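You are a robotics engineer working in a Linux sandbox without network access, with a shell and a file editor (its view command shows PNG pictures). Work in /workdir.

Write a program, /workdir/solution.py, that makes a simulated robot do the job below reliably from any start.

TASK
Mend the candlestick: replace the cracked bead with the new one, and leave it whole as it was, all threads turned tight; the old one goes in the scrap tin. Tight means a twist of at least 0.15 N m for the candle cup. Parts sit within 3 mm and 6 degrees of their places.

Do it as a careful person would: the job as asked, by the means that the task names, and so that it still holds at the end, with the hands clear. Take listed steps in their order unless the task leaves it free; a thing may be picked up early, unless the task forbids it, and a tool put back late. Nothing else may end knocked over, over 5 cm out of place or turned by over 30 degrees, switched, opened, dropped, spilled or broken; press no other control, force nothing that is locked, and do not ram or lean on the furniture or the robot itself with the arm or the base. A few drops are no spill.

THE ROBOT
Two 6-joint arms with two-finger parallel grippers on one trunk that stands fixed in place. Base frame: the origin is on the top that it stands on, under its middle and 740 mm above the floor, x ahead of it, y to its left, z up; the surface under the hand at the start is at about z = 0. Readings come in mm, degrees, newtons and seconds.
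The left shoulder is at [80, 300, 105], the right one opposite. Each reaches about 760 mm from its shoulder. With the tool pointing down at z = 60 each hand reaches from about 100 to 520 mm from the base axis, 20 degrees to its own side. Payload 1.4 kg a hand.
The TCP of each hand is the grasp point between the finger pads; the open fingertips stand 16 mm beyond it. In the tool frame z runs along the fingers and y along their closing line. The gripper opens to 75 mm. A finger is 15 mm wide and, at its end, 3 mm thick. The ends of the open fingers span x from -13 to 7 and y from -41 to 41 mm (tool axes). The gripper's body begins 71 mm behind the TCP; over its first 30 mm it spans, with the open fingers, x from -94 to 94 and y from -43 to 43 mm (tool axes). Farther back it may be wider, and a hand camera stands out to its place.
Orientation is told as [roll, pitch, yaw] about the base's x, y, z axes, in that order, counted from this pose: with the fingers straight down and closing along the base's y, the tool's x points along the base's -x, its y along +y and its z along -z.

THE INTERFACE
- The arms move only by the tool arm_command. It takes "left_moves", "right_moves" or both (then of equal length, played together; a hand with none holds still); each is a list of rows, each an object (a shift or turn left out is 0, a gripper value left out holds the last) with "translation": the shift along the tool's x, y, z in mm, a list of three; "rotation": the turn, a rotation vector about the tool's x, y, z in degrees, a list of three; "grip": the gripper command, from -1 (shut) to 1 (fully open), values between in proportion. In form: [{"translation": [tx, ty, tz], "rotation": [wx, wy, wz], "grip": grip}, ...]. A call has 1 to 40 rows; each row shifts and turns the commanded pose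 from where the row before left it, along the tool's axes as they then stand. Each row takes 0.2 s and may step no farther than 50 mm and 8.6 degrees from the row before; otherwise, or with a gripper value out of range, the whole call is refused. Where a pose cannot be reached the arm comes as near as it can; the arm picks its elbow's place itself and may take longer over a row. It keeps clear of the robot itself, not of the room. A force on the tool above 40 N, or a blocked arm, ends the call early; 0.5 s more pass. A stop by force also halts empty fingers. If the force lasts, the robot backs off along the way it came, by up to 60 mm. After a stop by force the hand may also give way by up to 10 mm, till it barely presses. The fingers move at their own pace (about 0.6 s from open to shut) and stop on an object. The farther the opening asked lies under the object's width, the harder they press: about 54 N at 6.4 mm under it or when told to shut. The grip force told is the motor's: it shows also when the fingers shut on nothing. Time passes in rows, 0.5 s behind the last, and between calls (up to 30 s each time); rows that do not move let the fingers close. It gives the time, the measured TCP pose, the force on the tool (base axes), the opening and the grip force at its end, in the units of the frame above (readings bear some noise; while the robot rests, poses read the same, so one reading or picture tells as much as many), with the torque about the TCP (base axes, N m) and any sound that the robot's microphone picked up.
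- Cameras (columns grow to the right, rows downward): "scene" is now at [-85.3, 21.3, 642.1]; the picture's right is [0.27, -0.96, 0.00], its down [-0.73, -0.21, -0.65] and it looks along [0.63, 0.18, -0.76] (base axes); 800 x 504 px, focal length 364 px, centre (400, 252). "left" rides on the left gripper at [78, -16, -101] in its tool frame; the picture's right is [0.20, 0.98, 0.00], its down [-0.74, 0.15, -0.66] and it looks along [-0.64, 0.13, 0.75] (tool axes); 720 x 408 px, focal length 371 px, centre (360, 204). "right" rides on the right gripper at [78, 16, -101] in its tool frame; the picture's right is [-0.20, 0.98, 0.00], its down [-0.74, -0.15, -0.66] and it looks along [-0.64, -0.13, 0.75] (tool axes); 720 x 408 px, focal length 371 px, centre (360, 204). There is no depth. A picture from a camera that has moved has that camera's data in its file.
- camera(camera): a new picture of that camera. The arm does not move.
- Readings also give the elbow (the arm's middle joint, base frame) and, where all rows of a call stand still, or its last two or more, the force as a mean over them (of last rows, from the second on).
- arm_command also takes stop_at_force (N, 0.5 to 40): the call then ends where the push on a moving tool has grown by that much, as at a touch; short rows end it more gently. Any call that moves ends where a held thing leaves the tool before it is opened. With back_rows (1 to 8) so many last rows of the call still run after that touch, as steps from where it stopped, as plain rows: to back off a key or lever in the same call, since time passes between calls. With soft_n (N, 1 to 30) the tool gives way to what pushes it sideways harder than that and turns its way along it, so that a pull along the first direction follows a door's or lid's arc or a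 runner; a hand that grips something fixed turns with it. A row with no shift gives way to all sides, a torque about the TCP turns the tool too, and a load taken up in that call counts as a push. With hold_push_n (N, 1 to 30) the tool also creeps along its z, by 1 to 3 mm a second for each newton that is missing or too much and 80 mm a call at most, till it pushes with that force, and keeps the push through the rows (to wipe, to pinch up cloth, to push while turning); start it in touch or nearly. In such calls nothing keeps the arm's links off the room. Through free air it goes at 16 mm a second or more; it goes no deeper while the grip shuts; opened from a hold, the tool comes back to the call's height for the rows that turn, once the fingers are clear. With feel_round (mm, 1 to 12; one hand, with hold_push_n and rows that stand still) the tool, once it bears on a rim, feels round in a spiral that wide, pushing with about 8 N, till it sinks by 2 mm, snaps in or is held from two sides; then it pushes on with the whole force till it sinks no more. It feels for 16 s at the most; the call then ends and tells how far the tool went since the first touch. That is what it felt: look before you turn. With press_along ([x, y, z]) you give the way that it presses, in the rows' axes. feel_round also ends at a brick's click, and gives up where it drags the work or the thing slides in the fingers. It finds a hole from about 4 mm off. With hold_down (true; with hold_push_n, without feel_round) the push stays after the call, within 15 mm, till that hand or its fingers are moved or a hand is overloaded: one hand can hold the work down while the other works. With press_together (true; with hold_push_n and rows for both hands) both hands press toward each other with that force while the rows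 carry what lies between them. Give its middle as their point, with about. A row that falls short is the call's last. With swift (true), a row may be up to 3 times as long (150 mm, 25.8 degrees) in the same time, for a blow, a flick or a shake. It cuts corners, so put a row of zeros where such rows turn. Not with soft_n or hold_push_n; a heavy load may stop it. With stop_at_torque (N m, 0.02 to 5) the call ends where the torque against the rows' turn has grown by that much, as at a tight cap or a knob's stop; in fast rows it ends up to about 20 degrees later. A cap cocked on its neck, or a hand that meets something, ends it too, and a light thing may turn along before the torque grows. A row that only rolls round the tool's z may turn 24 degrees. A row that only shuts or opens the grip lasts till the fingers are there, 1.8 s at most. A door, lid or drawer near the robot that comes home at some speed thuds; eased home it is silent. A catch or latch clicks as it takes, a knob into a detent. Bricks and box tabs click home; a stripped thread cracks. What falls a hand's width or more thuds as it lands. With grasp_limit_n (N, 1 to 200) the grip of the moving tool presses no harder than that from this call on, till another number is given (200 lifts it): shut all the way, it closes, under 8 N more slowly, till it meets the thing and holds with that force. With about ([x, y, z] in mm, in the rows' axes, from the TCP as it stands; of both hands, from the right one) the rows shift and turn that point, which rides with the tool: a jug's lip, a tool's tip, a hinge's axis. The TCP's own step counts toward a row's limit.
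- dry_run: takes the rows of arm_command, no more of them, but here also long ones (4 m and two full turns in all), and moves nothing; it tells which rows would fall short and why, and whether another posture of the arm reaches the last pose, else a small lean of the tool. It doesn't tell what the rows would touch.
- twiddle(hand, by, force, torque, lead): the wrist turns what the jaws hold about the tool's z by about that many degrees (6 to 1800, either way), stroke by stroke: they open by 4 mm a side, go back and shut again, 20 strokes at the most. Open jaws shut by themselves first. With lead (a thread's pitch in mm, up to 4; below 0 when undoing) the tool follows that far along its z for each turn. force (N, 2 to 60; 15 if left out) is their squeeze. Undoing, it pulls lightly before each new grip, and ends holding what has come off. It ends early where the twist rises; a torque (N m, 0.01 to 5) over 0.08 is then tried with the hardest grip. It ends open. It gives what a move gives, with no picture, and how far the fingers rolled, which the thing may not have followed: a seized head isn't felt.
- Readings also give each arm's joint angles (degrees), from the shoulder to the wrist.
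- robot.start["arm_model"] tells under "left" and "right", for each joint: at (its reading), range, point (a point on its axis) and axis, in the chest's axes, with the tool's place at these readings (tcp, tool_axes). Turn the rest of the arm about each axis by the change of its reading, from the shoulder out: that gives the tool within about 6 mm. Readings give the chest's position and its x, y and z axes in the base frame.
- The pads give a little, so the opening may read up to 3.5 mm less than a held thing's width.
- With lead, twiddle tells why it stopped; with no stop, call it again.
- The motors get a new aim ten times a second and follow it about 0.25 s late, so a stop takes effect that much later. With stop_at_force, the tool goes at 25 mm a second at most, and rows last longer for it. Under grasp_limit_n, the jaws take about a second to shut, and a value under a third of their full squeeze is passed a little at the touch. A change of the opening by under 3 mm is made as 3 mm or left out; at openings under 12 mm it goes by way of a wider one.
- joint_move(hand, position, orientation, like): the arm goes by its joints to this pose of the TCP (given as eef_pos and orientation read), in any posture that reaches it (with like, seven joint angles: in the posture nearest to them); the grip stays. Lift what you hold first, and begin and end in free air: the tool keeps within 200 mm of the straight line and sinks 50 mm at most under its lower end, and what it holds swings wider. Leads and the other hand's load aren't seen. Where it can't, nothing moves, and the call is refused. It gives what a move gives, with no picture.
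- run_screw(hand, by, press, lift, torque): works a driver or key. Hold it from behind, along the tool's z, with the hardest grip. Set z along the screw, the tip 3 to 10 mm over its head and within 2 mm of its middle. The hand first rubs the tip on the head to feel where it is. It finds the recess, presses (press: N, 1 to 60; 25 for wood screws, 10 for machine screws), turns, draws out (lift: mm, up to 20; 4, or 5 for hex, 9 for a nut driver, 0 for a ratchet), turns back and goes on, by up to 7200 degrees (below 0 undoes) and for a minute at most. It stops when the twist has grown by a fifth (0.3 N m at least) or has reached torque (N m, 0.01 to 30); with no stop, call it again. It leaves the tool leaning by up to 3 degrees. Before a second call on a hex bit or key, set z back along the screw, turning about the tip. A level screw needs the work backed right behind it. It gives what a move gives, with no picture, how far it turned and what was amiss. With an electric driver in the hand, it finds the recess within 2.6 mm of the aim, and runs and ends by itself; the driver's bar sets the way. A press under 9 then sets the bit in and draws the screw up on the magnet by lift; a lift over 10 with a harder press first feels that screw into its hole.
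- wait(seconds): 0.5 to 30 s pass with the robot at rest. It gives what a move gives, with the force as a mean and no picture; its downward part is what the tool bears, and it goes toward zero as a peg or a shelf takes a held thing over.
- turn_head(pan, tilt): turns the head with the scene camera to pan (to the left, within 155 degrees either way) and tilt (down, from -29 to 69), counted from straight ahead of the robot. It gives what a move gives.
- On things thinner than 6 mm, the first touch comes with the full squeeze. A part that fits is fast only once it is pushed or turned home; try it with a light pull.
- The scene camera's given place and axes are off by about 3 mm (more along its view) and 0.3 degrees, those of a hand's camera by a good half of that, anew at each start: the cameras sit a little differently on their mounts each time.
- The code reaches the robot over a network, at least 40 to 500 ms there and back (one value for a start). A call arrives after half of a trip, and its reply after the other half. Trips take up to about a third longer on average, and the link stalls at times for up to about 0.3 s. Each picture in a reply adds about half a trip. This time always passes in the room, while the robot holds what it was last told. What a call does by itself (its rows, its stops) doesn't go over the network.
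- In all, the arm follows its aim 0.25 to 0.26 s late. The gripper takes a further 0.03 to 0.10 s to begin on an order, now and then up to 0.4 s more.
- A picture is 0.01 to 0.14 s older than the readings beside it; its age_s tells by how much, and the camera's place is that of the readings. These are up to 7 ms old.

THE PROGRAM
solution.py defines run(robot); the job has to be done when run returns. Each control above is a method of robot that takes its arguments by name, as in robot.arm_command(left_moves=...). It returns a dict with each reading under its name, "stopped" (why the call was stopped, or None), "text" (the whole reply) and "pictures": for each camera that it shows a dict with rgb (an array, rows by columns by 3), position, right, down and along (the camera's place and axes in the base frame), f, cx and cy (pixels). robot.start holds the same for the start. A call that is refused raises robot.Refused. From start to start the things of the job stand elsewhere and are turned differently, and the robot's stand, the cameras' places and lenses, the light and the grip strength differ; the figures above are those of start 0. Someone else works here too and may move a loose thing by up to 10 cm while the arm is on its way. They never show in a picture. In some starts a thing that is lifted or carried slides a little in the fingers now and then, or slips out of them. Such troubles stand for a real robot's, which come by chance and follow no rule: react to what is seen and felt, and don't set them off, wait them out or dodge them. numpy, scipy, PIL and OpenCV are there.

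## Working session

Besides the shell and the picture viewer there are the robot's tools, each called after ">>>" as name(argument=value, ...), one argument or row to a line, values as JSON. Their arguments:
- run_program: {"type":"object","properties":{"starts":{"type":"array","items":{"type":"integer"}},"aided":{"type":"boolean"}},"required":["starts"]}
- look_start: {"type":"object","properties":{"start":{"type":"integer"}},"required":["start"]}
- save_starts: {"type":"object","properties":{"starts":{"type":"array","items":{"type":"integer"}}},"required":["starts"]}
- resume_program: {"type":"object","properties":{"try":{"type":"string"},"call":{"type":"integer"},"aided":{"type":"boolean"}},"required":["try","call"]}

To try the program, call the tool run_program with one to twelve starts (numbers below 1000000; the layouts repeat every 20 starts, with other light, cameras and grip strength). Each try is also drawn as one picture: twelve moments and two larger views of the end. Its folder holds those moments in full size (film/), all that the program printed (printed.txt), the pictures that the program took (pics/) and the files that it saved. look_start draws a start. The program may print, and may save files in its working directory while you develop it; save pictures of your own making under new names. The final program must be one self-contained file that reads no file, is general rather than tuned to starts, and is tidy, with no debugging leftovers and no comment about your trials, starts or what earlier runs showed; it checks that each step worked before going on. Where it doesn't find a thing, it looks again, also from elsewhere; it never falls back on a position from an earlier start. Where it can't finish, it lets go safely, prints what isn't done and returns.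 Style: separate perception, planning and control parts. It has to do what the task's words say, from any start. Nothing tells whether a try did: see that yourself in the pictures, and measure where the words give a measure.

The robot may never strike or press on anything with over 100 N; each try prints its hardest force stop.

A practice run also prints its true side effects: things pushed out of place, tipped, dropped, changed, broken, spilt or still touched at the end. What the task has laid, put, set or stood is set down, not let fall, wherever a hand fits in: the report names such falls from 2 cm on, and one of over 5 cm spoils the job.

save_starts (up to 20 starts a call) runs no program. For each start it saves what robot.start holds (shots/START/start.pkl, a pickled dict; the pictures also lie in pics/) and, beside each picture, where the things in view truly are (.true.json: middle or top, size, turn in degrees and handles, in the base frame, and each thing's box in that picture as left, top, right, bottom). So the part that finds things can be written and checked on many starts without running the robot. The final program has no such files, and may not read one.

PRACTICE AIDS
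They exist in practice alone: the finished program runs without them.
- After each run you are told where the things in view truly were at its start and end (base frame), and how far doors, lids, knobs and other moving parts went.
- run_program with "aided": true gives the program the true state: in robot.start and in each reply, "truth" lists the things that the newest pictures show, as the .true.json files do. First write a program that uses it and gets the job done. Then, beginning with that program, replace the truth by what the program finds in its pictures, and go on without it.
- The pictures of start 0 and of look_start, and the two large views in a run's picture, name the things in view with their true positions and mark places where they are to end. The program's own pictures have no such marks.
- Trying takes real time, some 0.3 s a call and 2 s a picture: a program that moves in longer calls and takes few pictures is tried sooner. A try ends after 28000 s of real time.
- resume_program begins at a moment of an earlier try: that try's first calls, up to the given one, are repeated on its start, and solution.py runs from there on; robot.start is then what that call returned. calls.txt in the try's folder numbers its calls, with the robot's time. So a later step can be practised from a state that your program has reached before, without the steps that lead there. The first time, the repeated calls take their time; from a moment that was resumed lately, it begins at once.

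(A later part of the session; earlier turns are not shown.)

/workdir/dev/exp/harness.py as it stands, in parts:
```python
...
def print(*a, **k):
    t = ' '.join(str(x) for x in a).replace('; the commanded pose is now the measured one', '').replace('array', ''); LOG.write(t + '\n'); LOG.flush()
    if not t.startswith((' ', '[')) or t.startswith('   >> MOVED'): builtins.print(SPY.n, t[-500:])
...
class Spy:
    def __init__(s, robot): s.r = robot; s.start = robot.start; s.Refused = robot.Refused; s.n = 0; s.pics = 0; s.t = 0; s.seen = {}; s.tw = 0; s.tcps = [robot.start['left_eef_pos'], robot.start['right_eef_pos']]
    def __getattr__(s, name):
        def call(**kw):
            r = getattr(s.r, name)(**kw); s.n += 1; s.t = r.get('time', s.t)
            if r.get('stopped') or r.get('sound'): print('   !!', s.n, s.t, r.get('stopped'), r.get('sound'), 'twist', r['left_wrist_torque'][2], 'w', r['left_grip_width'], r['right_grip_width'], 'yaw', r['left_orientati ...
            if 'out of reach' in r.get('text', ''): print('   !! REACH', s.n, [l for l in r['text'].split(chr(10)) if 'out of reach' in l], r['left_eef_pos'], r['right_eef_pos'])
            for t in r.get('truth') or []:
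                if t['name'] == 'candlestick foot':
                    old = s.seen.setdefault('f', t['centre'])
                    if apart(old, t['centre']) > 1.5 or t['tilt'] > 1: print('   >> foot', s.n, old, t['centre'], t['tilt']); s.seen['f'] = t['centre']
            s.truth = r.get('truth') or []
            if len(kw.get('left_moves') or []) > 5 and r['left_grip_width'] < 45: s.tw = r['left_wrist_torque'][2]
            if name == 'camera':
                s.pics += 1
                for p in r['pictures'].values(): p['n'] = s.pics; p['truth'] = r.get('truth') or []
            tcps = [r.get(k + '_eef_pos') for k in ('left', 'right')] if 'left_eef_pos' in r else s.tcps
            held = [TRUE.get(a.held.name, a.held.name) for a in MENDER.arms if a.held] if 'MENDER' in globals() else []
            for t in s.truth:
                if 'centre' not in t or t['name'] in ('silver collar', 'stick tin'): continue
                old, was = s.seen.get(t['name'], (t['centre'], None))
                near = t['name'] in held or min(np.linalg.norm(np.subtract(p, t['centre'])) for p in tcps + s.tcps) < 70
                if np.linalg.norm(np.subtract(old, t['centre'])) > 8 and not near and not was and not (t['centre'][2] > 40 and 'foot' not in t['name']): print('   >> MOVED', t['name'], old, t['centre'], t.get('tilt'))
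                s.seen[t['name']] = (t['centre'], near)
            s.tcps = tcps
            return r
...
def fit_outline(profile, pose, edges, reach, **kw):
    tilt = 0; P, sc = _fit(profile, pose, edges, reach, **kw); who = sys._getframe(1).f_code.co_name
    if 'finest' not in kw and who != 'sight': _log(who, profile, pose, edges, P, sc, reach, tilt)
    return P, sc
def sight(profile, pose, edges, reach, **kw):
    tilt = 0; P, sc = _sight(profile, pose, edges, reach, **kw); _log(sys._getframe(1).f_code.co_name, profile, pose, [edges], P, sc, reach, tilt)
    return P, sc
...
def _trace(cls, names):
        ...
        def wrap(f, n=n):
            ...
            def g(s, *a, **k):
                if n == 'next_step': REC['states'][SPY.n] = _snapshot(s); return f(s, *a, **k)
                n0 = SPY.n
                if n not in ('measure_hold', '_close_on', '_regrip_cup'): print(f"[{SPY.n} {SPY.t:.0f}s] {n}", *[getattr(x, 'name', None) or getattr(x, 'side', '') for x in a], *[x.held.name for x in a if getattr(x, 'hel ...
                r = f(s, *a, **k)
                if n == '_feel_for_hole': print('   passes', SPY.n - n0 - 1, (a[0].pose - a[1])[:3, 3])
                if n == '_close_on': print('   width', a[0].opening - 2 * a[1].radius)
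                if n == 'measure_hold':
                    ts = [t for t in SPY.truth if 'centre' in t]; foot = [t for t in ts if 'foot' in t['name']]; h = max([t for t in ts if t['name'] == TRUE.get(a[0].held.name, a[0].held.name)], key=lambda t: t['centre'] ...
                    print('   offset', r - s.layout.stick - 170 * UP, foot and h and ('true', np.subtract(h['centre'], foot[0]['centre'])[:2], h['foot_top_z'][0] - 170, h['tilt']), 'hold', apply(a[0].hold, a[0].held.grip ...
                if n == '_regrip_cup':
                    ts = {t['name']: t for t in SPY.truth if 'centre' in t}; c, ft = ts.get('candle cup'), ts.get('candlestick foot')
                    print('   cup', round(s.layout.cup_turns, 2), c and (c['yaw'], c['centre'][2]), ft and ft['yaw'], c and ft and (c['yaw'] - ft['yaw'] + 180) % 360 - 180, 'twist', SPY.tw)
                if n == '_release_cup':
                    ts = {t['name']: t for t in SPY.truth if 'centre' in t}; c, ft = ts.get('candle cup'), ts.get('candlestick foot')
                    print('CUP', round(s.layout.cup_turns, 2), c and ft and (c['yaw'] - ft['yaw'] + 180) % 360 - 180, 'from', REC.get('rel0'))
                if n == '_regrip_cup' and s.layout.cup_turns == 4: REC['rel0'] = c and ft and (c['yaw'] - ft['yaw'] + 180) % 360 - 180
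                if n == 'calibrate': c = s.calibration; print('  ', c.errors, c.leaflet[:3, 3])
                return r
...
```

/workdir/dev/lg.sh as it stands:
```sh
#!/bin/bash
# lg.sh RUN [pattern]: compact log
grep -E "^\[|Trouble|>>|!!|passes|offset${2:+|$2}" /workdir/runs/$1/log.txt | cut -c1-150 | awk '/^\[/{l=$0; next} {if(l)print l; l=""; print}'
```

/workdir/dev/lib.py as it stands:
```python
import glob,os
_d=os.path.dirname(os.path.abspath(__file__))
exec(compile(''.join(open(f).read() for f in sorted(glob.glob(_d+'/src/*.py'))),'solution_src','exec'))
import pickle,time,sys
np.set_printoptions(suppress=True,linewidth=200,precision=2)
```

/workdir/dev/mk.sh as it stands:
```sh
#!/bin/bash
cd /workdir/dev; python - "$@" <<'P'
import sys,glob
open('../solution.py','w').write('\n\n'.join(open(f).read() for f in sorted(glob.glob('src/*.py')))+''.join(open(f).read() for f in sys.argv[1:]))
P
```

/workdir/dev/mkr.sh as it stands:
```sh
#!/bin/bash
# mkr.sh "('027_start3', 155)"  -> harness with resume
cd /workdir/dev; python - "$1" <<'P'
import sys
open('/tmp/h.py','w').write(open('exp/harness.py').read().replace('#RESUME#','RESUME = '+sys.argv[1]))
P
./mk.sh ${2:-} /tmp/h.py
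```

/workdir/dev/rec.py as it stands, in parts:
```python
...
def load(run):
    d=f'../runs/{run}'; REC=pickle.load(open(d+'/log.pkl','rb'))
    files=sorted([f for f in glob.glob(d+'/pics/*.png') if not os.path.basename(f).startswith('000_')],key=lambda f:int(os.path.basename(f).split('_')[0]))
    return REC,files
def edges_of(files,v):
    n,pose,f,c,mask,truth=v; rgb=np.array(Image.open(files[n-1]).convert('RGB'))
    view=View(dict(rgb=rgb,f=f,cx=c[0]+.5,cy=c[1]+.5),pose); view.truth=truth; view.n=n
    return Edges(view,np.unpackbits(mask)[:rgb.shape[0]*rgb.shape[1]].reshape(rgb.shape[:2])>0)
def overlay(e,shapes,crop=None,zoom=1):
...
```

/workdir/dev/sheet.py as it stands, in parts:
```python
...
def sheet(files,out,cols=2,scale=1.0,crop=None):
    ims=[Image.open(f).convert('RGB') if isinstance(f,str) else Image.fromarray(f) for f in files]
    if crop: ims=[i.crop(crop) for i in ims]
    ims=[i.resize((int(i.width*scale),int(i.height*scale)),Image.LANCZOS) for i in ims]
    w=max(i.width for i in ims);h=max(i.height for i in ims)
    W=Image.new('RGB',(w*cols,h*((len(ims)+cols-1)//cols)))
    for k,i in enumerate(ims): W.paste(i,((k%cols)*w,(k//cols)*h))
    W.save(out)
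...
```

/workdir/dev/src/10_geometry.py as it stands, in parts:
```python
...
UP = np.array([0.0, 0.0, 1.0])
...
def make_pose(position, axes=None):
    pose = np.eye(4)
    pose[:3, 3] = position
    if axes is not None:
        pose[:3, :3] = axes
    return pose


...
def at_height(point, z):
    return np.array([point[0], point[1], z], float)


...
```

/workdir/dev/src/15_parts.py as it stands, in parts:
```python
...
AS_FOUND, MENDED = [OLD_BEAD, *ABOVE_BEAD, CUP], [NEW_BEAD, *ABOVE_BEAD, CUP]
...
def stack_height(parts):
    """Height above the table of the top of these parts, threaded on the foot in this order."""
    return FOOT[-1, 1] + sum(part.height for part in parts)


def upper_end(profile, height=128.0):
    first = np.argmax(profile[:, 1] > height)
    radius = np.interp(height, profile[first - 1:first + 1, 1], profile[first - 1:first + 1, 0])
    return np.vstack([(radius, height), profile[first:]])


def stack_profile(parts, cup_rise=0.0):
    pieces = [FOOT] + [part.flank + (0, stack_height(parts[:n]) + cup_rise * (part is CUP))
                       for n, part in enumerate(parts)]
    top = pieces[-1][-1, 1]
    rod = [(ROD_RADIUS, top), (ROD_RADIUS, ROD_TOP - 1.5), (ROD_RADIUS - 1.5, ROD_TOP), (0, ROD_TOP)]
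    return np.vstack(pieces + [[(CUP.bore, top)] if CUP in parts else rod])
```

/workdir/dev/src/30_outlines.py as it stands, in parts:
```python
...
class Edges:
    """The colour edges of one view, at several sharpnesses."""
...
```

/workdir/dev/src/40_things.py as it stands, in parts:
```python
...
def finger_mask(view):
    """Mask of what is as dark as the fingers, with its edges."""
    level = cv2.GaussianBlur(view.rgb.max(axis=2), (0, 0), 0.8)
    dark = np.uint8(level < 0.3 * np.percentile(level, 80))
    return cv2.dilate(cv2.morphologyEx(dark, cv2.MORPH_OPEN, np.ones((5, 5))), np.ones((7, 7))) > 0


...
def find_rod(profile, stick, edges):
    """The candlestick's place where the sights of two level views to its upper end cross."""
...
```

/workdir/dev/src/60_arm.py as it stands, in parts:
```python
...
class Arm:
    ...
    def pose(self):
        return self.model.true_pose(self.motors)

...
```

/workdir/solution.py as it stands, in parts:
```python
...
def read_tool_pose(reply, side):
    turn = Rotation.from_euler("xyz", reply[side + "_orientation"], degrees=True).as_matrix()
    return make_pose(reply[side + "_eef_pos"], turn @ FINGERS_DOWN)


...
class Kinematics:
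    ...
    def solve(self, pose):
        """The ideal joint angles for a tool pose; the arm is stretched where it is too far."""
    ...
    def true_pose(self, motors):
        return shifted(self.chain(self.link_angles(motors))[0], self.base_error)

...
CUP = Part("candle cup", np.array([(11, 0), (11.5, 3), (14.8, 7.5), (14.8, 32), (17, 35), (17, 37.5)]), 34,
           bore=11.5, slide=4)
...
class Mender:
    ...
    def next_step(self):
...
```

View /workdir/runs/037_start29/film.png

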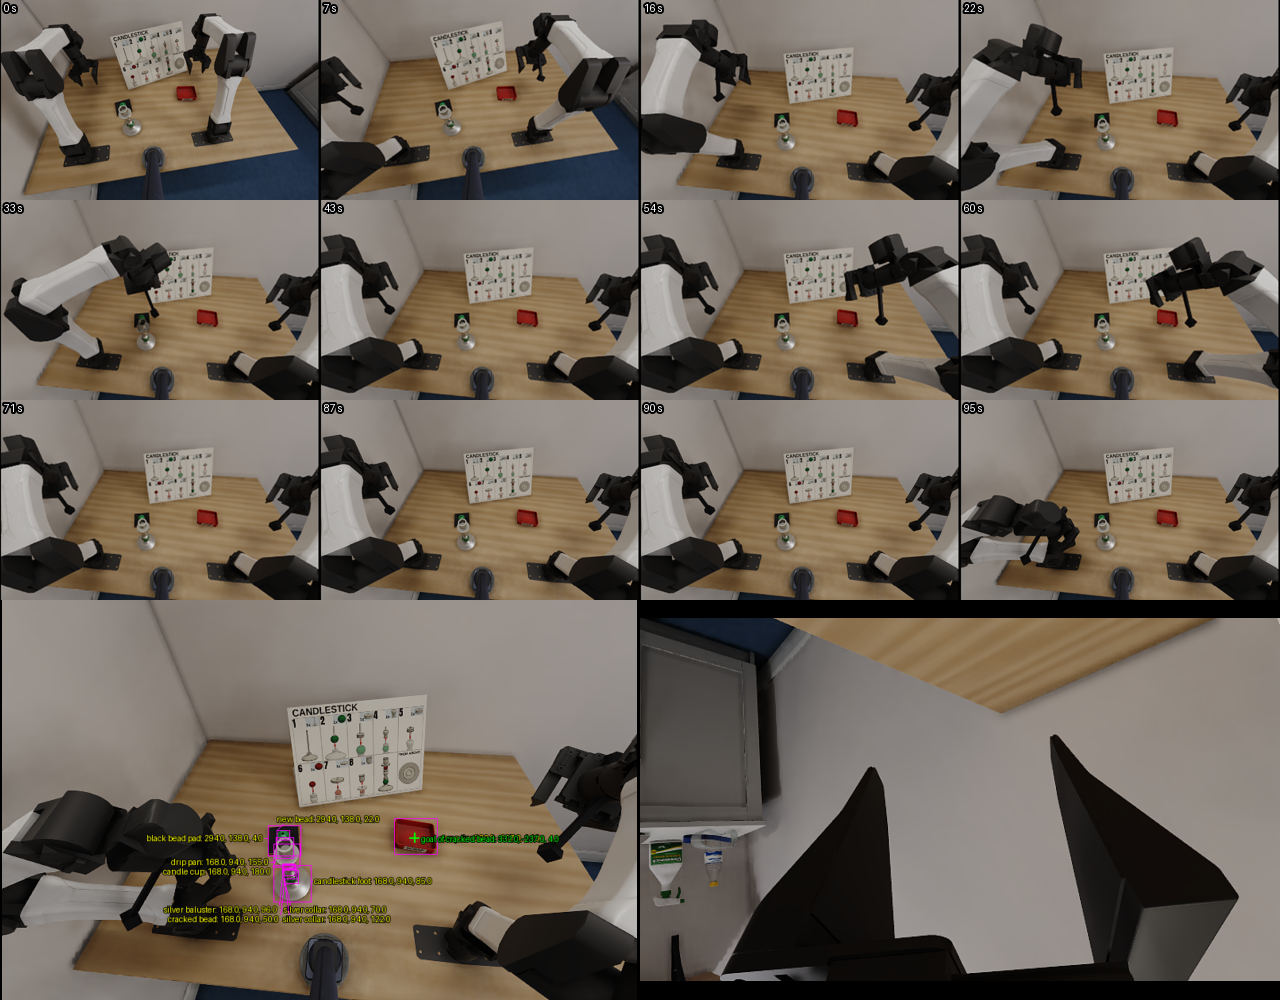

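```bash
cd /workdir/dev; cat > /tmp/e.py <<'P'
from lib import *
import glob
ims=[]
for f in sorted(glob.glob('../runs/03[47]_start*/log.pkl')):
    d=pickle.load(open(f,'rb'))
    if not d['states']: continue
    k=sorted(d['states'])
    for kk in (k[0],):
        b=d['states'][kk]['T']['bare']; im=cv2.cvtColor(np.uint8(b[::-1,::-1])*200,cv2.COLOR_GRAY2BGR)
        b2=d['states'][k[-1]]['T']['bare']; im[(b2&~b)[::-1,::-1]]=(0,120,0)
        for y in (500,600): im[:,279-int((y+700)/5)]=(0,0,255)
        cv2.putText(im,f.split('/')[2],(170,15),0,.4,(0,255,255)); ims.append(im)
while len(ims)%4: ims.append(ims[0]*0)
cv2.imwrite('/tmp/o.png',np.vstack([np.hstack(ims[i:i+4]) for i in range(0,len(ims),4)]))
P
./py /tmp/e.py; cat sheet.py | head -30; python - <<'P'
import cv2,numpy as np
ims=[cv2.resize(cv2.imread(__import__('glob').glob(f'/workdir/shots/{s}/pics/*scene.png')[0]),(256,161),interpolation=cv2.INTER_AREA) for s in range(20)]
cv2.imwrite('/tmp/o2.png',np.vstack([np.hstack(ims[i:i+5]) for i in range(0,20,5)]))
P
```

```text
import sys
from PIL import Image
def sheet(files,out,cols=2,scale=1.0,crop=None):
    ims=[Image.open(f).convert('RGB') if isinstance(f,str) else Image.fromarray(f) for f in files]
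    if crop: ims=[i.crop(crop) for i in ims]
    ims=[i.resize((int(i.width*scale),int(i.height*scale)),Image.LANCZOS) for i in ims]
    w=max(i.width for i in ims);h=max(i.height for i in ims)
    W=Image.new('RGB',(w*cols,h*((len(ims)+cols-1)//cols)))
    for k,i in enumerate(ims): W.paste(i,((k%cols)*w,(k//cols)*h))
    W.save(out)
if __name__=='__main__':
    sheet(sys.argv[4:],sys.argv[1],int(sys.argv[2]),float(sys.argv[3]))
```

View /tmp/o.png

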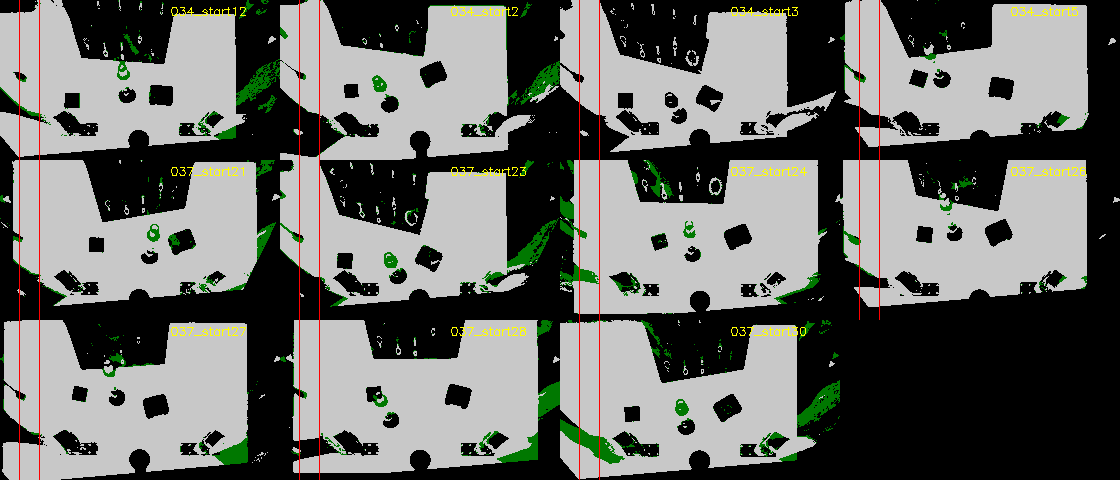

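View /tmp/o2.png

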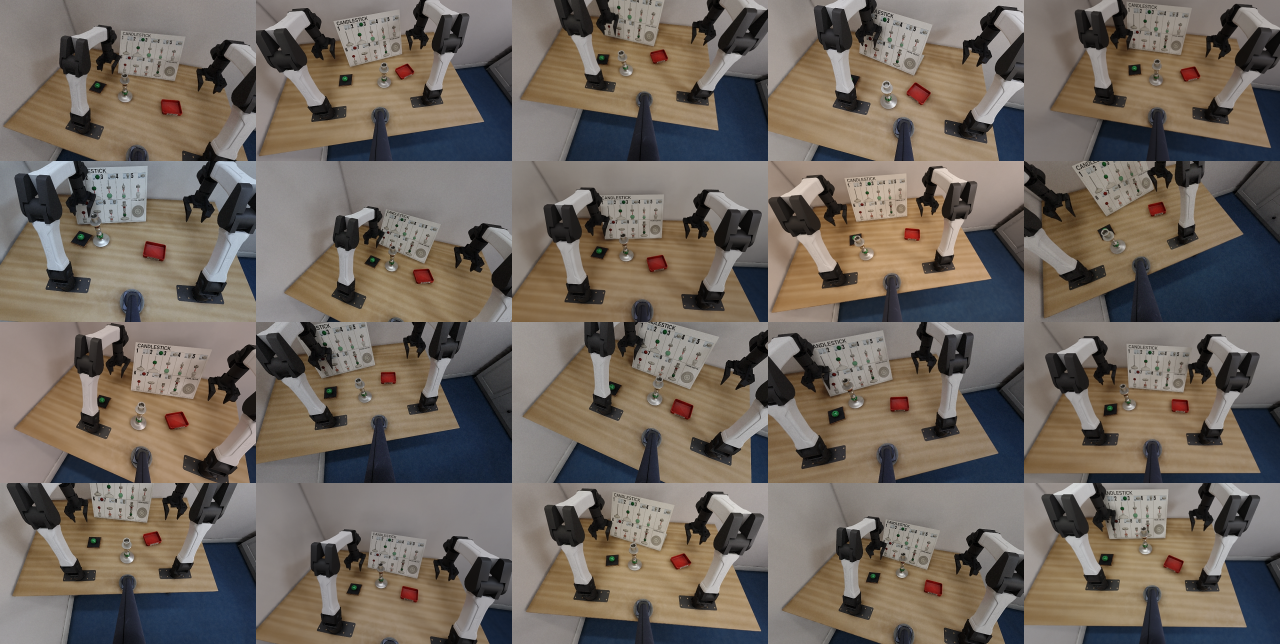

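```bash
cd /workdir/dev; for s in 21 23 26 27 28; do echo == $s; ./lg.sh 037_start$s | grep -A5 -E "thread_on left candle" | grep -vE "^--|thread_on|_feel|hold_foot|torque grew" | cut -c1-110; done; grep -B12 -A1 "did not go down" ../runs/037_start21/log.txt | cut -c1-150; grep -h "passes" ../runs/03[47]*/log.txt | awk '{print $2}' | tr '\n' ' '
```

```text
== 21
   offset [-2.2  2.6  6.6] ('true', ([-2.,  3.]), 5.0, 2) hold [3.6 0.  9.6]
   passes 17 [ 0.  -2.5 -6.2]
   offset [-0.2 -0.  -3.9] ('true', ([0., 0.]), -5.0, 0) hold [2.9 0.  7.4]
== 23
   offset [-0.4  0.4 11.5] ('true', ([-2.,  1.]), 10.0, 1) hold [-4.   0.   9.9]
Trouble: the candle cup did not find the rod.
   offset [-6.5  9.5 10.8] ('true', ([-7.,  9.]), 8.0, 5) hold [-3.9  0.   8.6]
   offset [ 2.4 -1.4  9. ] ('true', ([1., 0.]), 6.0, 5) hold [-3.8  0.   7.6]
Trouble: the candle cup did not find the rod.
   offset [-6.1  9.7  7.8] ('true', ([-5.,  7.]), 5.0, 7) hold [-1.8  0.   7.2]
   offset [ 3.3 -1.4  8.3] ('true', ([ 1., -1.]), 5.0, 7) hold [-1.5  0.   6.2]
Trouble: the candle cup did not find the rod.
   offset [-3.8  9.   9.6] ('true', ([-4.,  5.]), 6.0, 8) hold [1.1 0.  3.7]
   offset [-1.7  2.   9.7] ('true', ([-1., -4.]), 6.0, 8) hold [1.  0.  2.9]
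   passes 5 [-1.6  4.7 -4.5]
   offset [ 0.5 -0.8 -6. ] ('true', ([ 0., -3.]), -6.0, 5) hold [-0.3  0.   6.9]
== 26
   offset [-1.3 -1.9  7.7] ('true', ([-1.,  0.]), 7.0, 1) hold [ 0.2 -0.   9.3]
   passes 17 [-0.8 -3.5 -4.1]
   offset [ 0.3 -1.5 -4. ] ('true', ([0., 0.]), -5.0, 0) hold [-0.3 -0.   9.5]
== 27
   offset [ 0.4 -0.8 10. ] ('true', ([-1., -1.]), 10.0, 1) hold [-1.8  0.   9.9]
   passes 13 [ 1.3 -0.3 -6. ]
   offset [ 0.5 -0.9 -4.2] ('true', ([0., 0.]), -5.0, 0) hold [-2.8  0.   9. ]
== 28
   offset [-1.3  3.7  6.6] ('true', ([-2.,  4.]), 4.0, 1) hold [ 3.2 -0.   9.9]
   passes 0 [-2.1 -0.8 -3.5]
   offset [ 0.6 -0.8 -2.6] ('true', ([0., 0.]), -5.0, 0) hold [ 2.5 -0.   9.7]
   find_rod #[79] 0.42 at [220.9 -49.3   0.3] d [ 0.   0.  -0.1] | candlestick foot err [-4.1  1.7  0.3] t0 y-103.0
   find_rod #[80] 0.47 at [220.9 -49.3  -0.3] d [ 0.   0.  -0.8] | candlestick foot err [-4.1  1.7 -0.3] t0 y-103.0
   measure_hold #[80] 0.73 at [217.6 -45.7 175.7] d [-1.4  3.2 -3.4] | jasper bead err [-3.5  2.3  0.7] t5 y-86.0
   offset [-3.4  3.6  5.3] ('true', ([-4.,  3.]), 4.0, 5) hold [5.2 0.  8.6]
   find_rod #[81] 0.39 at [220.8 -49.3   0.5] d [0.  0.  0.1] | candlestick foot err [-4.2  1.7  0.5] t0 y-103.0
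   find_rod #[82] 0.47 at [220.8 -49.3  -0.3] d [ 0.   0.  -0.8] | candlestick foot err [-4.2  1.7 -0.3] t0 y-103.0
   measure_hold #[82] 0.74 at [219.6 -49.5 180.2] d [ 0.1 -0.1  0.1] | jasper bead err [-3.4  1.4  0.2] t4 y-86.0
   offset [-1.2 -0.2  9.8] ('true', ([-2.,  0.]), 9.0, 4) hold [5.1 0.  8.6]
[414 937s] _feel_for_hole left  red bead
   passes 1 [ -0.3  -0.4 -14.1]
   measure_hold #[83] 0.76 at [220.2 -49.1 159.4] d [-0.1  0.1 -0.4] | jasper bead err [-3.7  1.9 -0.6] t4 y-86.0
   offset [ -0.6   0.2 -11. ] ('true', ([-1.,  0.]), -12.0, 4) hold [5.4 0.  8.8]
Trouble: the red bead did not go down the rod.
[422 957s] recover
1 0 0 1 0 1 17 2 1 1 0 1 1 1 1 0 11 0 1 1 1 1 1 1 17 1 1 0 0 0 1 5 1 1 1 1 0 0 17 1 1 1 1 1 0 13 0 1 1 2 1 0 0 0 0 0 
```

```bash
cd /workdir/dev; python - <<'P'
s=open('/workdir/dev/exp/harness.py').read()
s=s.replace("            if name == 'camera':\n","""            if getattr(s, 'feel', None) is not None and name == 'arm_command':
                ts = {t['name']: t for t in s.truth if 'centre' in t}; c, ft = ts.get('candle cup'), ts.get('candlestick foot'); a = MENDER.left
                P = a.model.true_pose(a.model.solve(read_tool_pose(r, 'left')))
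                print('   feel', (P - s.feel)[:3, 3], 'goal', (a.goal_pose - s.feel)[:2, 3], r['left_wrist_force'], c and ft and (np.subtract(c['centre'], ft['centre']) - (0, 0, 103.75), c['tilt'], ft['tilt']))
            if name == 'camera':
""",1)
s=s.replace("                r = f(s, *a, **k)\n","""                if n == '_feel_for_hole' and a[0].held is CUP: SPY.feel = a[1]
                try: r = f(s, *a, **k)
                finally: SPY.feel = None
""",1).replace("s.tw = 0; ","s.tw = 0; s.feel = None; ",1)
open('/workdir/dev/exp/harness.py','w').write(s)
P
cat > exp/x_one.py <<'P'


def x_one(M):
    M.next_step()
P
grep "thread_on left candle" ../runs/037_start2[36]/log.txt; ./mkr.sh "('037_start26', $(grep -m1 'thread_on left candle' ../runs/037_start26/log.txt | sed 's/\[\([0-9]*\).*/\1/'), x_one)" exp/x_one.py; grep "^RESUME" ../solution.py
```

```text
../runs/037_start23/log.txt:[462 1118s] thread_on left candle cup
../runs/037_start23/log.txt:[500 1201s] thread_on left candle cup
../runs/037_start23/log.txt:[537 1281s] thread_on left candle cup
../runs/037_start23/log.txt:[577 1364s] thread_on left candle cup
../runs/037_start26/log.txt:[418 956s] thread_on left candle cup
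RESUME = None
RESUME = ('037_start26', 418, x_one)
```

>>> resume_program(
  try="037_start26",
  call=418,
  aided=true,
)

```text
start 26: the program ran to its end; ended at 1017 s after 33 calls; force stops 0; side effects: none; picture: runs/038_start26/film.png
truly, at the start (base frame, mm): candlestick foot middle [342.0, 126.0, 85.0], turned -111.0 degrees; new bead middle [332.0, 270.0, 22.0], turned -97.0 degrees; silver collar middle [342.0, 126.0, 70.0], turned -111.0 degrees; silver baluster middle [342.0, 126.0, 96.0], turned -111.0 degrees; silver collar middle [342.0, 126.0, 122.0], turned -111.0 degrees; drip pan middle [342.0, 126.0, 155.0], turned -111.0 degrees; candle cup middle [342.0, 126.0, 180.0], turned -111.0 degrees; cracked bead middle [342.0, 126.0, 50.0], turned -111.0 degrees; stick tin top [330.0, -94.0, 4.0], turned -66.0 degrees; black bead pad middle [332.0, 270.0, 4.0], turned -97.0 degrees; scrap tin middle [330.0, -94.0, 14.0], turned -66.0 degrees; candlestick leaflet middle [579.0, 89.0, 133.0], turned -102.0 degrees
truly, at the end (base frame, mm): candlestick foot middle [342.0, 125.0, 85.0], turned -110.0 degrees; new bead middle [342.0, 125.0, 50.0], turned -92.0 degrees; silver collar middle [343.0, 126.0, 70.0], turned -110.0 degrees; silver baluster middle [343.0, 126.0, 96.0], turned -110.0 degrees; silver collar middle [343.0, 126.0, 122.0], turned -95.0 degrees; jasper bead middle [343.0, 126.0, 138.0], turned -49.0 degrees; drip pan middle [343.0, 126.0, 155.0], turned -95.0 degrees; candle cup middle [342.0, 125.0, 184.0], turned -108.0 degrees; cracked bead middle [325.0, -100.0, 18.0], turned -129.0 degrees; stick tin top [330.0, -94.0, 4.0], turned -66.0 degrees; black bead pad middle [332.0, 270.0,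 4.0], turned -97.0 degrees; candlestick leaflet middle [579.0, 89.0, 133.0], turned -102.0 degrees; scrap tin middle [330.0, -94.0, 14.0], turned -66.0 degrees
451 END 451 1016.5 4 cpu 2
```

```bash
cd /workdir/dev; grep -E "feel|offset" ../runs/038_start26/log.txt | cut -c1-150
```

```text
   offset [-1.5 -2.7  8.4] ('true', ([-1., -1.]), 8.0, 1) hold [ 0.2 -0.   9.1]
[426 974s] _feel_for_hole left  candle cup
   feel [-1.1  2.1 -0.2] goal [-0.  0.] [-0.8, -0.2, 3.5] (([0. , 4. , 0.2]), 1, 0)
   feel [ 0.7 -0.8  0.3] goal [ 2.7 -2.9] [-2.9, 1.1, 2.9] (([2. , 2. , 0.2]), 1, 0)
   feel [ 1.   1.4 -0.3] goal [-1.1  2.9] [1.4, -1.1, 4.2] (([2. , 3. , 0.2]), 1, 0)
   feel [-0.2 -1.1 -0.1] goal [-1.4 -4. ] [0.2, 1.3, 4.9] (([2. , 2. , 0.2]), 1, 0)
   feel [1.4 1.5 0. ] goal [1.3 2.9] [0.9, -1.5, 3.6] (([2. , 3. , 0.2]), 1, 0)
   feel [-0.4 -0.4 -0.2] goal [-4.7 -0.3] [0.8, -0.2, 3.8] (([2. , 2. , 0.2]), 1, 0)
   feel [1.4 0.9 0.1] goal [2.9 0. ] [-1.9, -0.2, 2.8] (([2. , 2. , 0.2]), 1, 0)
   feel [-2.6  1.2 -0.3] goal [-5.   1.1] [2.9, -0.6, 4.8] (([0. , 4. , 0.2]), 1, 0)
   feel [ 0.4 -1.5 -0.1] goal [ 1.3 -4.3] [-2.7, 1.6, 1.7] (([2. , 2. , 0.2]), 1, 0)
   feel [-0.7  2.1 -0.2] goal [-2.6  3.1] [1.5, -1.2, 4.4] (([1. , 3. , 0.2]), 1, 0)
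   feel [-1.8 -0.8  0.2] goal [-3.9 -4.4] [-0.3, 1.4, 1.8] (([1. , 3. , 0.2]), 2, 0)
   feel [0.4 1.9 0. ] goal [1.6 2.5] [-2.2, -0.4, 1.5] (([1. , 3. , 0.2]), 1, 0)
   feel [-1.4 -0.1  0.1] goal [-4.8 -3.5] [3.2, 0.1, 4.9] (([1. , 3. , 0.2]), 1, 0)
   feel [ 2.3 -0.7  0.1] goal [ 3.7 -2.3] [-3.4, 1.5, 2.7] (([3. , 1. , 0.2]), 1, 0)
   feel [-2.2  0.2  0. ] goal [-5.6  0. ] [2.5, -0.2, 4.5] (([0. , 3. , 0.2]), 1, 0)
   feel [ 0.2 -2.8  0.1] goal [-0.2 -6.6] [-2.3, 2.2, 2.1] (([2. , 0. , 0.2]), 2, 0)
   feel [ 0.2  0.7 -0.2] goal [-2.5  3.1] [1.8, -1.8, 3.3] (([1. , 2. , 0.2]), 0, 0)
   feel [-1.2 -4.3 -4. ] goal [-2.2 -6.2] [-1.4, 1.6, 1.4] (([ 0. , -1. , -5.8]), 1, 1)
   offset [-0.4 -2.  -4. ] ('true', ([0., 0.]), -5.0, 0) hold [-0.4 -0.   9.5]
```

```bash
cd /workdir/dev; cat rec.py; cat t35.py
```

```text
from lib import *
from sheet import sheet
from PIL import Image
def load(run):
    d=f'../runs/{run}'; REC=pickle.load(open(d+'/log.pkl','rb'))
    files=sorted([f for f in glob.glob(d+'/pics/*.png') if not os.path.basename(f).startswith('000_')],key=lambda f:int(os.path.basename(f).split('_')[0]))
    return REC,files
def edges_of(files,v):
    n,pose,f,c,mask,truth=v; rgb=np.array(Image.open(files[n-1]).convert('RGB'))
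    view=View(dict(rgb=rgb,f=f,cx=c[0]+.5,cy=c[1]+.5),pose); view.truth=truth; view.n=n
    return Edges(view,np.unpackbits(mask)[:rgb.shape[0]*rgb.shape[1]].reshape(rgb.shape[:2])>0)
def overlay(e,shapes,crop=None,zoom=1):
    im=e.view.rgb.copy(); im[e.hidden]=(im[e.hidden]*0.8+[0,0,40]).astype(np.uint8)
    im=cv2.resize(im,None,fx=zoom,fy=zoom,interpolation=cv2.INTER_CUBIC)
    for prof,P,col in shapes:
        pts,_=outline(prof,apply(inverse(P),e.view.origin),2.0)
        for p in (e.view.project(apply(P,pts))+.5)*zoom-.5:
            if np.abs(p).max()<5000: cv2.circle(im,tuple(int(round(x)) for x in p),0 if zoom<2 else 1,col,-1)
    if crop:
        c,w,h=crop; x,y=(e.view.project(c)*zoom).astype(int); im=cv2.copyMakeBorder(im,999,999,999,999,cv2.BORDER_CONSTANT)[y+999-h*zoom//2:y+999+h*zoom//2,x+999-w*zoom//2:x+999+w*zoom//2].copy()
    cv2.putText(im,str(e.view.n),(3,14),0,.5,(255,255,0)); return im
from rec import *
TRUE = {'lower collar': 'silver collar', 'upper collar': 'silver collar', 'baluster': 'silver baluster', 'red bead': 'jasper bead'}
P={p.name:p for p in MENDED}
def holds(runs):
    for run in runs:
        REC,files=load(run); pair=[]; first={}
        for f in REC['fits']:
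            if f['who'] in('find_rod_tip','find_rod'): pair=(pair+[f])[-2:]; fresh=True
            if f['who']=='measure_hold' and pair:
                arm=[a for a in f['arms'] if a[2]][0]; name=arm[2]; ts=[t for t in f['views'][0][5] if 'centre' in t]; hold=first.setdefault(name,arm[3])
                foot=[t for t in ts if 'foot' in t['name']]; h=[t for t in ts if t['name']==TRUE.get(name,name)]
                if not foot or not h or foot[0]['tilt']: continue
                h=max(h,key=lambda t:t['centre'][2]); off=np.subtract(h['centre'],foot[0]['centre']); off[2]=h['foot_top_z'][0]
                if fresh: stick,sc=find_rod(stack_profile([P[n] for n in f['threaded']]),at_height(pair[0]['guess'][:3,3],0),[edges_of(files,g['views'][0]) for g in pair])
                fresh=False
                yield run,P[name],edges_of(files,f['views'][0]),arm[0]@hold,stick,sc,stick+off
def opened(v):
    v=copy.copy(v); v.rgb=cv2.morphologyEx(v.rgb,cv2.MORPH_OPEN,cv2.getStructuringElement(cv2.MORPH_ELLIPSE,(7,7))); return Edges(v)
if __name__=='__main__':
    for run,part,e,guess,stick,sc,true in holds(sys.argv[1:]):
        f=lambda p:' '.join(f'{x:5.1f}' for x in rot(2,-heading_of(guess[:3,0]))@(p[:3,3]-true)); out=''
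        for tr in (0,.3,.6):
            p,s=fit_outline(part.profile,guess,[e if tr==0 else Edges(e.view) if tr==.3 else opened(e.view)],(13,0,8),trust=.5); out+=f' | {f(p)} {s:.2f}'
        print(run[4:],e.view.n,part.name[:12].ljust(12),f'{sc:.2f}',f(guess),out)
```

```bash
cd /workdir/dev; cat > t40.py <<'P'
from rec import *
TRUE = {'lower collar': 'silver collar', 'upper collar': 'silver collar', 'baluster': 'silver baluster', 'red bead': 'jasper bead'}
P={p.name:p for p in MENDED}; ims=[]
for run in sys.argv[2:]:
    REC,files=load(run); pair=[]; fresh=False
    for f in REC['fits']:
        if f['who']=='find_rod': pair=(pair+[f])[-2:]; fresh=True
        if f['who']=='measure_hold' and fresh:
            fresh=False; arm=[a for a in f['arms'] if a[2]][0]; name=arm[2]
            if sys.argv[1] not in name: continue
            ts=[t for t in f['views'][0][5] if 'centre' in t]; foot=[t for t in ts if 'foot' in t['name']]; h=[t for t in ts if t['name']==TRUE.get(name,name)]
            if not foot or not h: continue
            h=max(h,key=lambda t:t['centre'][2]); off=np.subtract(h['centre'],foot[0]['centre'])
            es=[edges_of(files,g['views'][0]) for g in pair]; stick,sc=find_rod(stack_profile([P[n] for n in f['threaded']]),at_height(pair[0]['guess'][:3,3],0),es)
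            own=es[0].view; part=P[name]; pose=f['pose']; Y=pose[:3,1]
            p,s=fit_outline(part.profile,pose,[Edges(own,finger_mask(own))],(0,5,3))
            print(run[4:],name,own.n,'tilt',h['tilt'],'true %.1f prior %.1f own %.1f  s %.2f dz %.1f'%(off[:2]@Y[:2],(pose[:3,3]-stick)@Y,(p[:3,3]-stick)@Y,s,p[2,3]-pose[2,3]))
            ims.append(overlay(Edges(own,finger_mask(own)),[(part.profile,p,(0,255,0)),(upper_end(stack_profile([P[n] for n in f['threaded']])),make_pose(stick),(255,0,0))],(pose[:3,3]+5*UP,140,160),2))
sheet(ims[:8],'/tmp/o.png',4)
P
./py t40.py cup 034_start5 034_start12 037_start21 037_start23 037_start26 037_start27 037_start28
```

```text
start5 candle cup 91 tilt 1 true 0.5 prior -0.7 own 0.2  s 0.32 dz -0.3
start12 candle cup 99 tilt 2 true -0.3 prior -0.7 own -0.6  s 0.37 dz -0.4
start21 candle cup 100 tilt 2 true -0.5 prior -0.3 own 0.5  s 0.33 dz -0.4
start23 candle cup 96 tilt 1 true -1.6 prior -0.0 own -1.0  s 0.29 dz -0.4
start23 candle cup 99 tilt 5 true -4.1 prior -2.8 own -3.3  s 0.27 dz -0.0
start23 candle cup 101 tilt 5 true 1.0 prior 2.1 own 1.4  s 0.29 dz -0.5
start23 candle cup 104 tilt 7 true -2.8 prior -1.4 own -1.9  s 0.26 dz 1.4
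start23 candle cup 106 tilt 7 true 0.7 prior 3.9 own 3.0  s 0.26 dz 0.9
start23 candle cup 109 tilt 8 true -2.4 prior -1.5 own -3.3  s 0.19 dz 2.1
start23 candle cup 111 tilt 8 true -2.1 prior -0.3 own -4.3  s 0.16 dz -0.4
start26 candle cup 91 tilt 1 true -0.5 prior -2.0 own -0.8  s 0.35 dz 0.0
start27 candle cup 91 tilt 1 true -1.4 prior 0.4 own -3.9  s 0.30 dz -0.1
start28 candle cup 93 tilt 1 true 1.2 prior 2.5 own 4.0  s 0.26 dz 0.3
```

View /tmp/o.png

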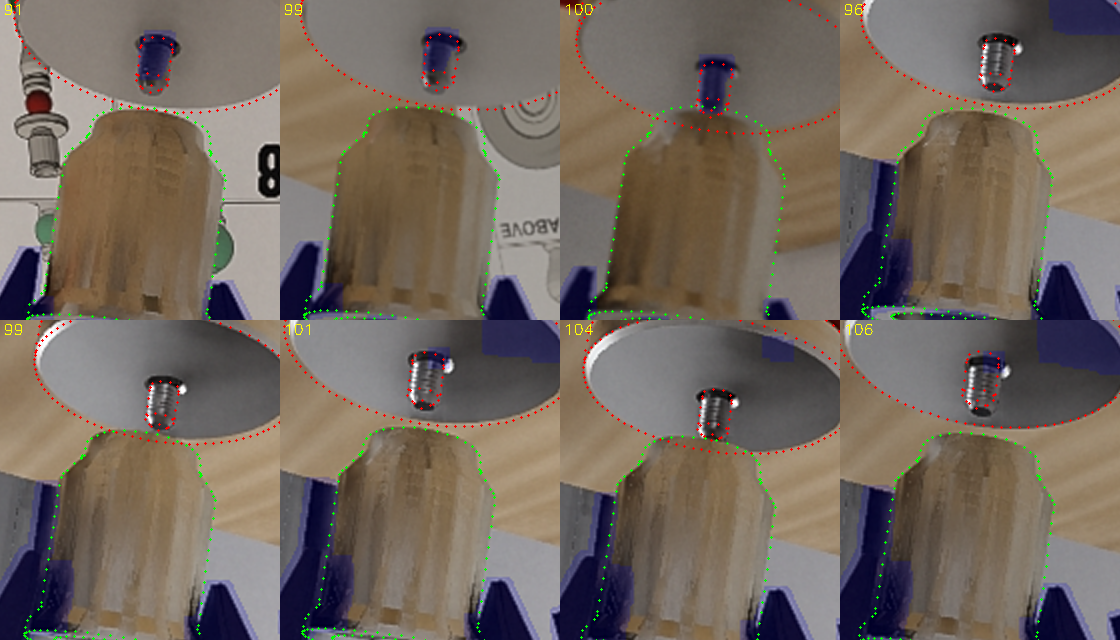

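```bash
cd /workdir/dev; python - <<'P'
s=open('t40.py').read()
a=s.index("            p,s=fit_outline(part.profile"); b=s.index("            ims.append")
s=s[:a]+'''            out=''
            for H in (7.4,12,18):
                fl=part.flank; k=np.argmax(fl[:,1]>H) if fl[-1,1]>H else None
                prof=np.vstack([fl[:k],(np.interp(H,fl[:,1],fl[:,0]),H)]) if k else part.profile
                p,s=fit_outline(prof,pose,[Edges(own,finger_mask(own))],(0,4,1.5),trust=.5); out+=' | %.1f %.2f'%((p[:3,3]-stick)@Y-off[:2]@Y[:2],s)
            top=stack_height([P[n] for n in f['threaded']]); rod=np.array([(3,max(top,150)+1),(3,168.5),(1.5,170),(0,170)])
            q,s2=sight(rod,make_pose(stick),Edges(own),(2,0,2))
            print(run[4:],name,own.n,'tilt',h['tilt'],'prior %.1f'%((pose[:3,3]-stick)@Y-off[:2]@Y[:2]),out,'rod %.1f %.2f'%((q[:3,3]-stick)@Y,s2))
'''+s[b:]
open('t41.py','w').write(s)
P
./py t41.py cup 034_start5 034_start12 037_start21 037_start23 037_start26 037_start27 037_start28
```

```text
start5 candle cup 91 tilt 1 prior -1.2  | -0.3 0.38 | -0.5 0.31 | -0.5 0.33 rod 0.4 0.26
start12 candle cup 99 tilt 2 prior -0.4  | -0.3 0.34 | -0.6 0.30 | -0.4 0.32 rod -0.5 0.16
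start21 candle cup 100 tilt 2 prior 0.2  | 0.7 0.28 | 0.8 0.24 | 0.9 0.27 rod -0.6 0.22
start23 candle cup 96 tilt 1 prior 1.6  | 1.1 0.32 | 1.1 0.22 | 1.0 0.23 rod -0.1 0.29
start23 candle cup 99 tilt 5 prior 1.3  | 0.9 0.32 | 0.8 0.27 | 0.8 0.27 rod -0.1 0.20
start23 candle cup 101 tilt 5 prior 1.1  | 0.9 0.29 | 0.7 0.26 | 0.6 0.25 rod 0.2 0.31
start23 candle cup 104 tilt 7 prior 1.5  | 1.1 0.30 | 1.0 0.26 | 1.0 0.26 rod -0.2 0.22
start23 candle cup 106 tilt 7 prior 3.2  | 2.6 0.28 | 2.5 0.24 | 2.5 0.23 rod 0.8 0.32
start23 candle cup 109 tilt 8 prior 0.9  | 1.4 0.17 | 1.5 0.12 | -1.0 0.13 rod -0.3 0.24
start23 candle cup 111 tilt 8 prior 1.8  | 2.2 0.15 | -2.1 0.10 | -0.2 0.11 rod -0.0 0.34
start26 candle cup 91 tilt 1 prior -1.5  | -0.6 0.29 | -0.5 0.24 | -0.4 0.30 rod -0.4 0.31
start27 candle cup 91 tilt 1 prior 1.8  | 1.5 0.29 | 1.8 0.23 | 1.7 0.26 rod -0.1 0.21
start28 candle cup 93 tilt 1 prior 1.3  | 2.2 0.30 | 2.4 0.24 | 2.4 0.26 rod 0.0 0.20
```

```bash
cd /workdir/dev; ls ../runs/037_start30/pics | grep scene.png | tr '\n' ' '; cat > /tmp/e.py <<'P'
from rec import *
ims=[]
for run in ('037_start30','037_start24'):
    fs=sorted([f for f in glob.glob(f'../runs/{run}/pics/*scene.png')],key=lambda f:int(os.path.basename(f).split('_')[0]))
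    print([os.path.basename(f)[:3] for f in fs])
    a,b=[np.array(Image.open(f).convert('RGB')) for f in (fs[2],fs[-5])]
    la,lb=[np.log(cv2.GaussianBlur(np.float32(x),(0,0),1)+10) for x in (a,b)]
    d=lb-la; d-=np.dstack([cv2.medianBlur(np.uint8(np.clip(d[...,k]*100+128,0,255)),31) for k in range(3)])/100-1.28
    ims+=[b,np.uint8(np.clip(np.abs(d).max(2)*600,0,255))]
sheet(ims,'/tmp/o.png',2,0.85)
P
./py /tmp/e.py; sed -n 1,75p src/20_calibration.py
```

```text
000_scene.png 007_scene.png 060_scene.png 061_scene.png 062_scene.png 068_scene.png 279_scene.png 282_scene.png 425_scene.png 428_scene.png 431_scene.png 434_scene.png 437_scene.png 443_scene.png 446_scene.png 449_scene.png 452_scene.png 455_scene.png 461_scene.png 464_scene.png 467_scene.png 470_scene.png 473_scene.png ['000', '007', '060', '061', '062', '068', '279', '282', '425', '428', '431', '434', '437', '443', '446', '449', '452', '455', '461', '464', '467', '470', '473']
['000', '007', '060', '061', '062', '068', '245', '248', '251', '254', '257', '263', '266', '269', '272', '275', '281', '284', '287', '290', '293']
# ======================================================================================
# Perception, part 1: pictures, and the calibration of the arms on the printed leaflet.
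# ======================================================================================

LEAFLET_ABOUT = np.array([555.0, 60.0, 130.0])    # only where the search for it begins


class View:
    """A picture together with the pose of the camera that took it."""

    def __init__(self, picture, pose=None):
        self.rgb = np.ascontiguousarray(picture["rgb"], np.uint8)
        self.pose = read_camera_pose(picture) if pose is None else pose
        self.focal = picture["f"]
        self.centre = np.array([picture["cx"], picture["cy"]]) - 0.5
        self.size = np.array(self.rgb.shape[1::-1])

    @property
    def origin(self):
        return self.pose[:3, 3]

    def project(self, points):
        local = apply(inverse(self.pose), points)
        return self.centre + self.focal * local[..., :2] / np.maximum(local[..., 2:], 1.0)

    def rays(self, pixels):
        flat = (np.asarray(pixels, float) - self.centre) / self.focal
        return np.concatenate([flat, np.ones_like(flat[..., :1])], axis=-1) @ self.pose[:3, :3].T

    def on_level(self, pixels, z):
        rays = self.rays(pixels)
        return self.origin + rays * (z - self.origin[2]) / np.minimum(rays[..., 2:], -1e-3)

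    def shows(self, pixels, margin=2):
        return np.all((pixels >= margin) & (pixels < self.size - margin), axis=-1)

    def homography(self, plane):
        """From the x, y of a plane, given as a pose whose axes may be scaled, to pixels."""
        lens = np.array([[self.focal, 0, self.centre[0]], [0, self.focal, self.centre[1]], [0, 0, 1]])
        return lens @ (inverse(self.pose) @ plane)[:3][:, [0, 1, 3]]


def map_points(homography, points):
    mapped = np.c_[points, np.ones(len(points))] @ homography.T
    return mapped[:, :2] / mapped[:, 2:]


class Calibration:
    """Bundle adjustment of both arms' errors on the print of the leaflet, which is flat.

    The leaflet's pose has x to its right, y down its face and z into it.
    """

    SCALE = 1.4                                   # px for each mm of a straightened picture
    PATCH, SEARCH = 12, 6
    PLAY = np.array([0.06, 0.03, 0.03, 0.04, 0.1, 0.05])
    ARM_PRIOR = np.array([3, 1, 1, 5, 5, 5] + [15, 15, 8] + [0.5] * 3 + [0.2] * 3, float)
    SCENE_PRIOR = np.array([3, 3, 3, 0.3, 0.3, 0.3])
    OPEN_FINGERTIPS = np.array([[5.5, -39, 14.7], [5.5, 39, 14.7]])

    def __init__(self, arms, scene_picture):
        self.arms = arms
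        self.scene = View(scene_picture)
        self.told_scene = self.scene.pose.copy()
        self.shots = []
        self.play = np.zeros((0, 6))
        self.mounts = {side: arm.told_mount for side, arm in arms.items()}
        self.errors = {side: np.zeros(15) for side in arms}
        self.scene_error = np.zeros(6)
        face = rot(1, 30) @ np.array([[0, 0, 1], [-1, 0, 0], [0, -1, 0.0]])
        self.leaflet = make_pose(LEAFLET_ABOUT, face)
        self.marks = np.zeros((0, 2))

    def add(self, side, motors, picture):
        self.shots.append((side, motors, View(picture)))
```

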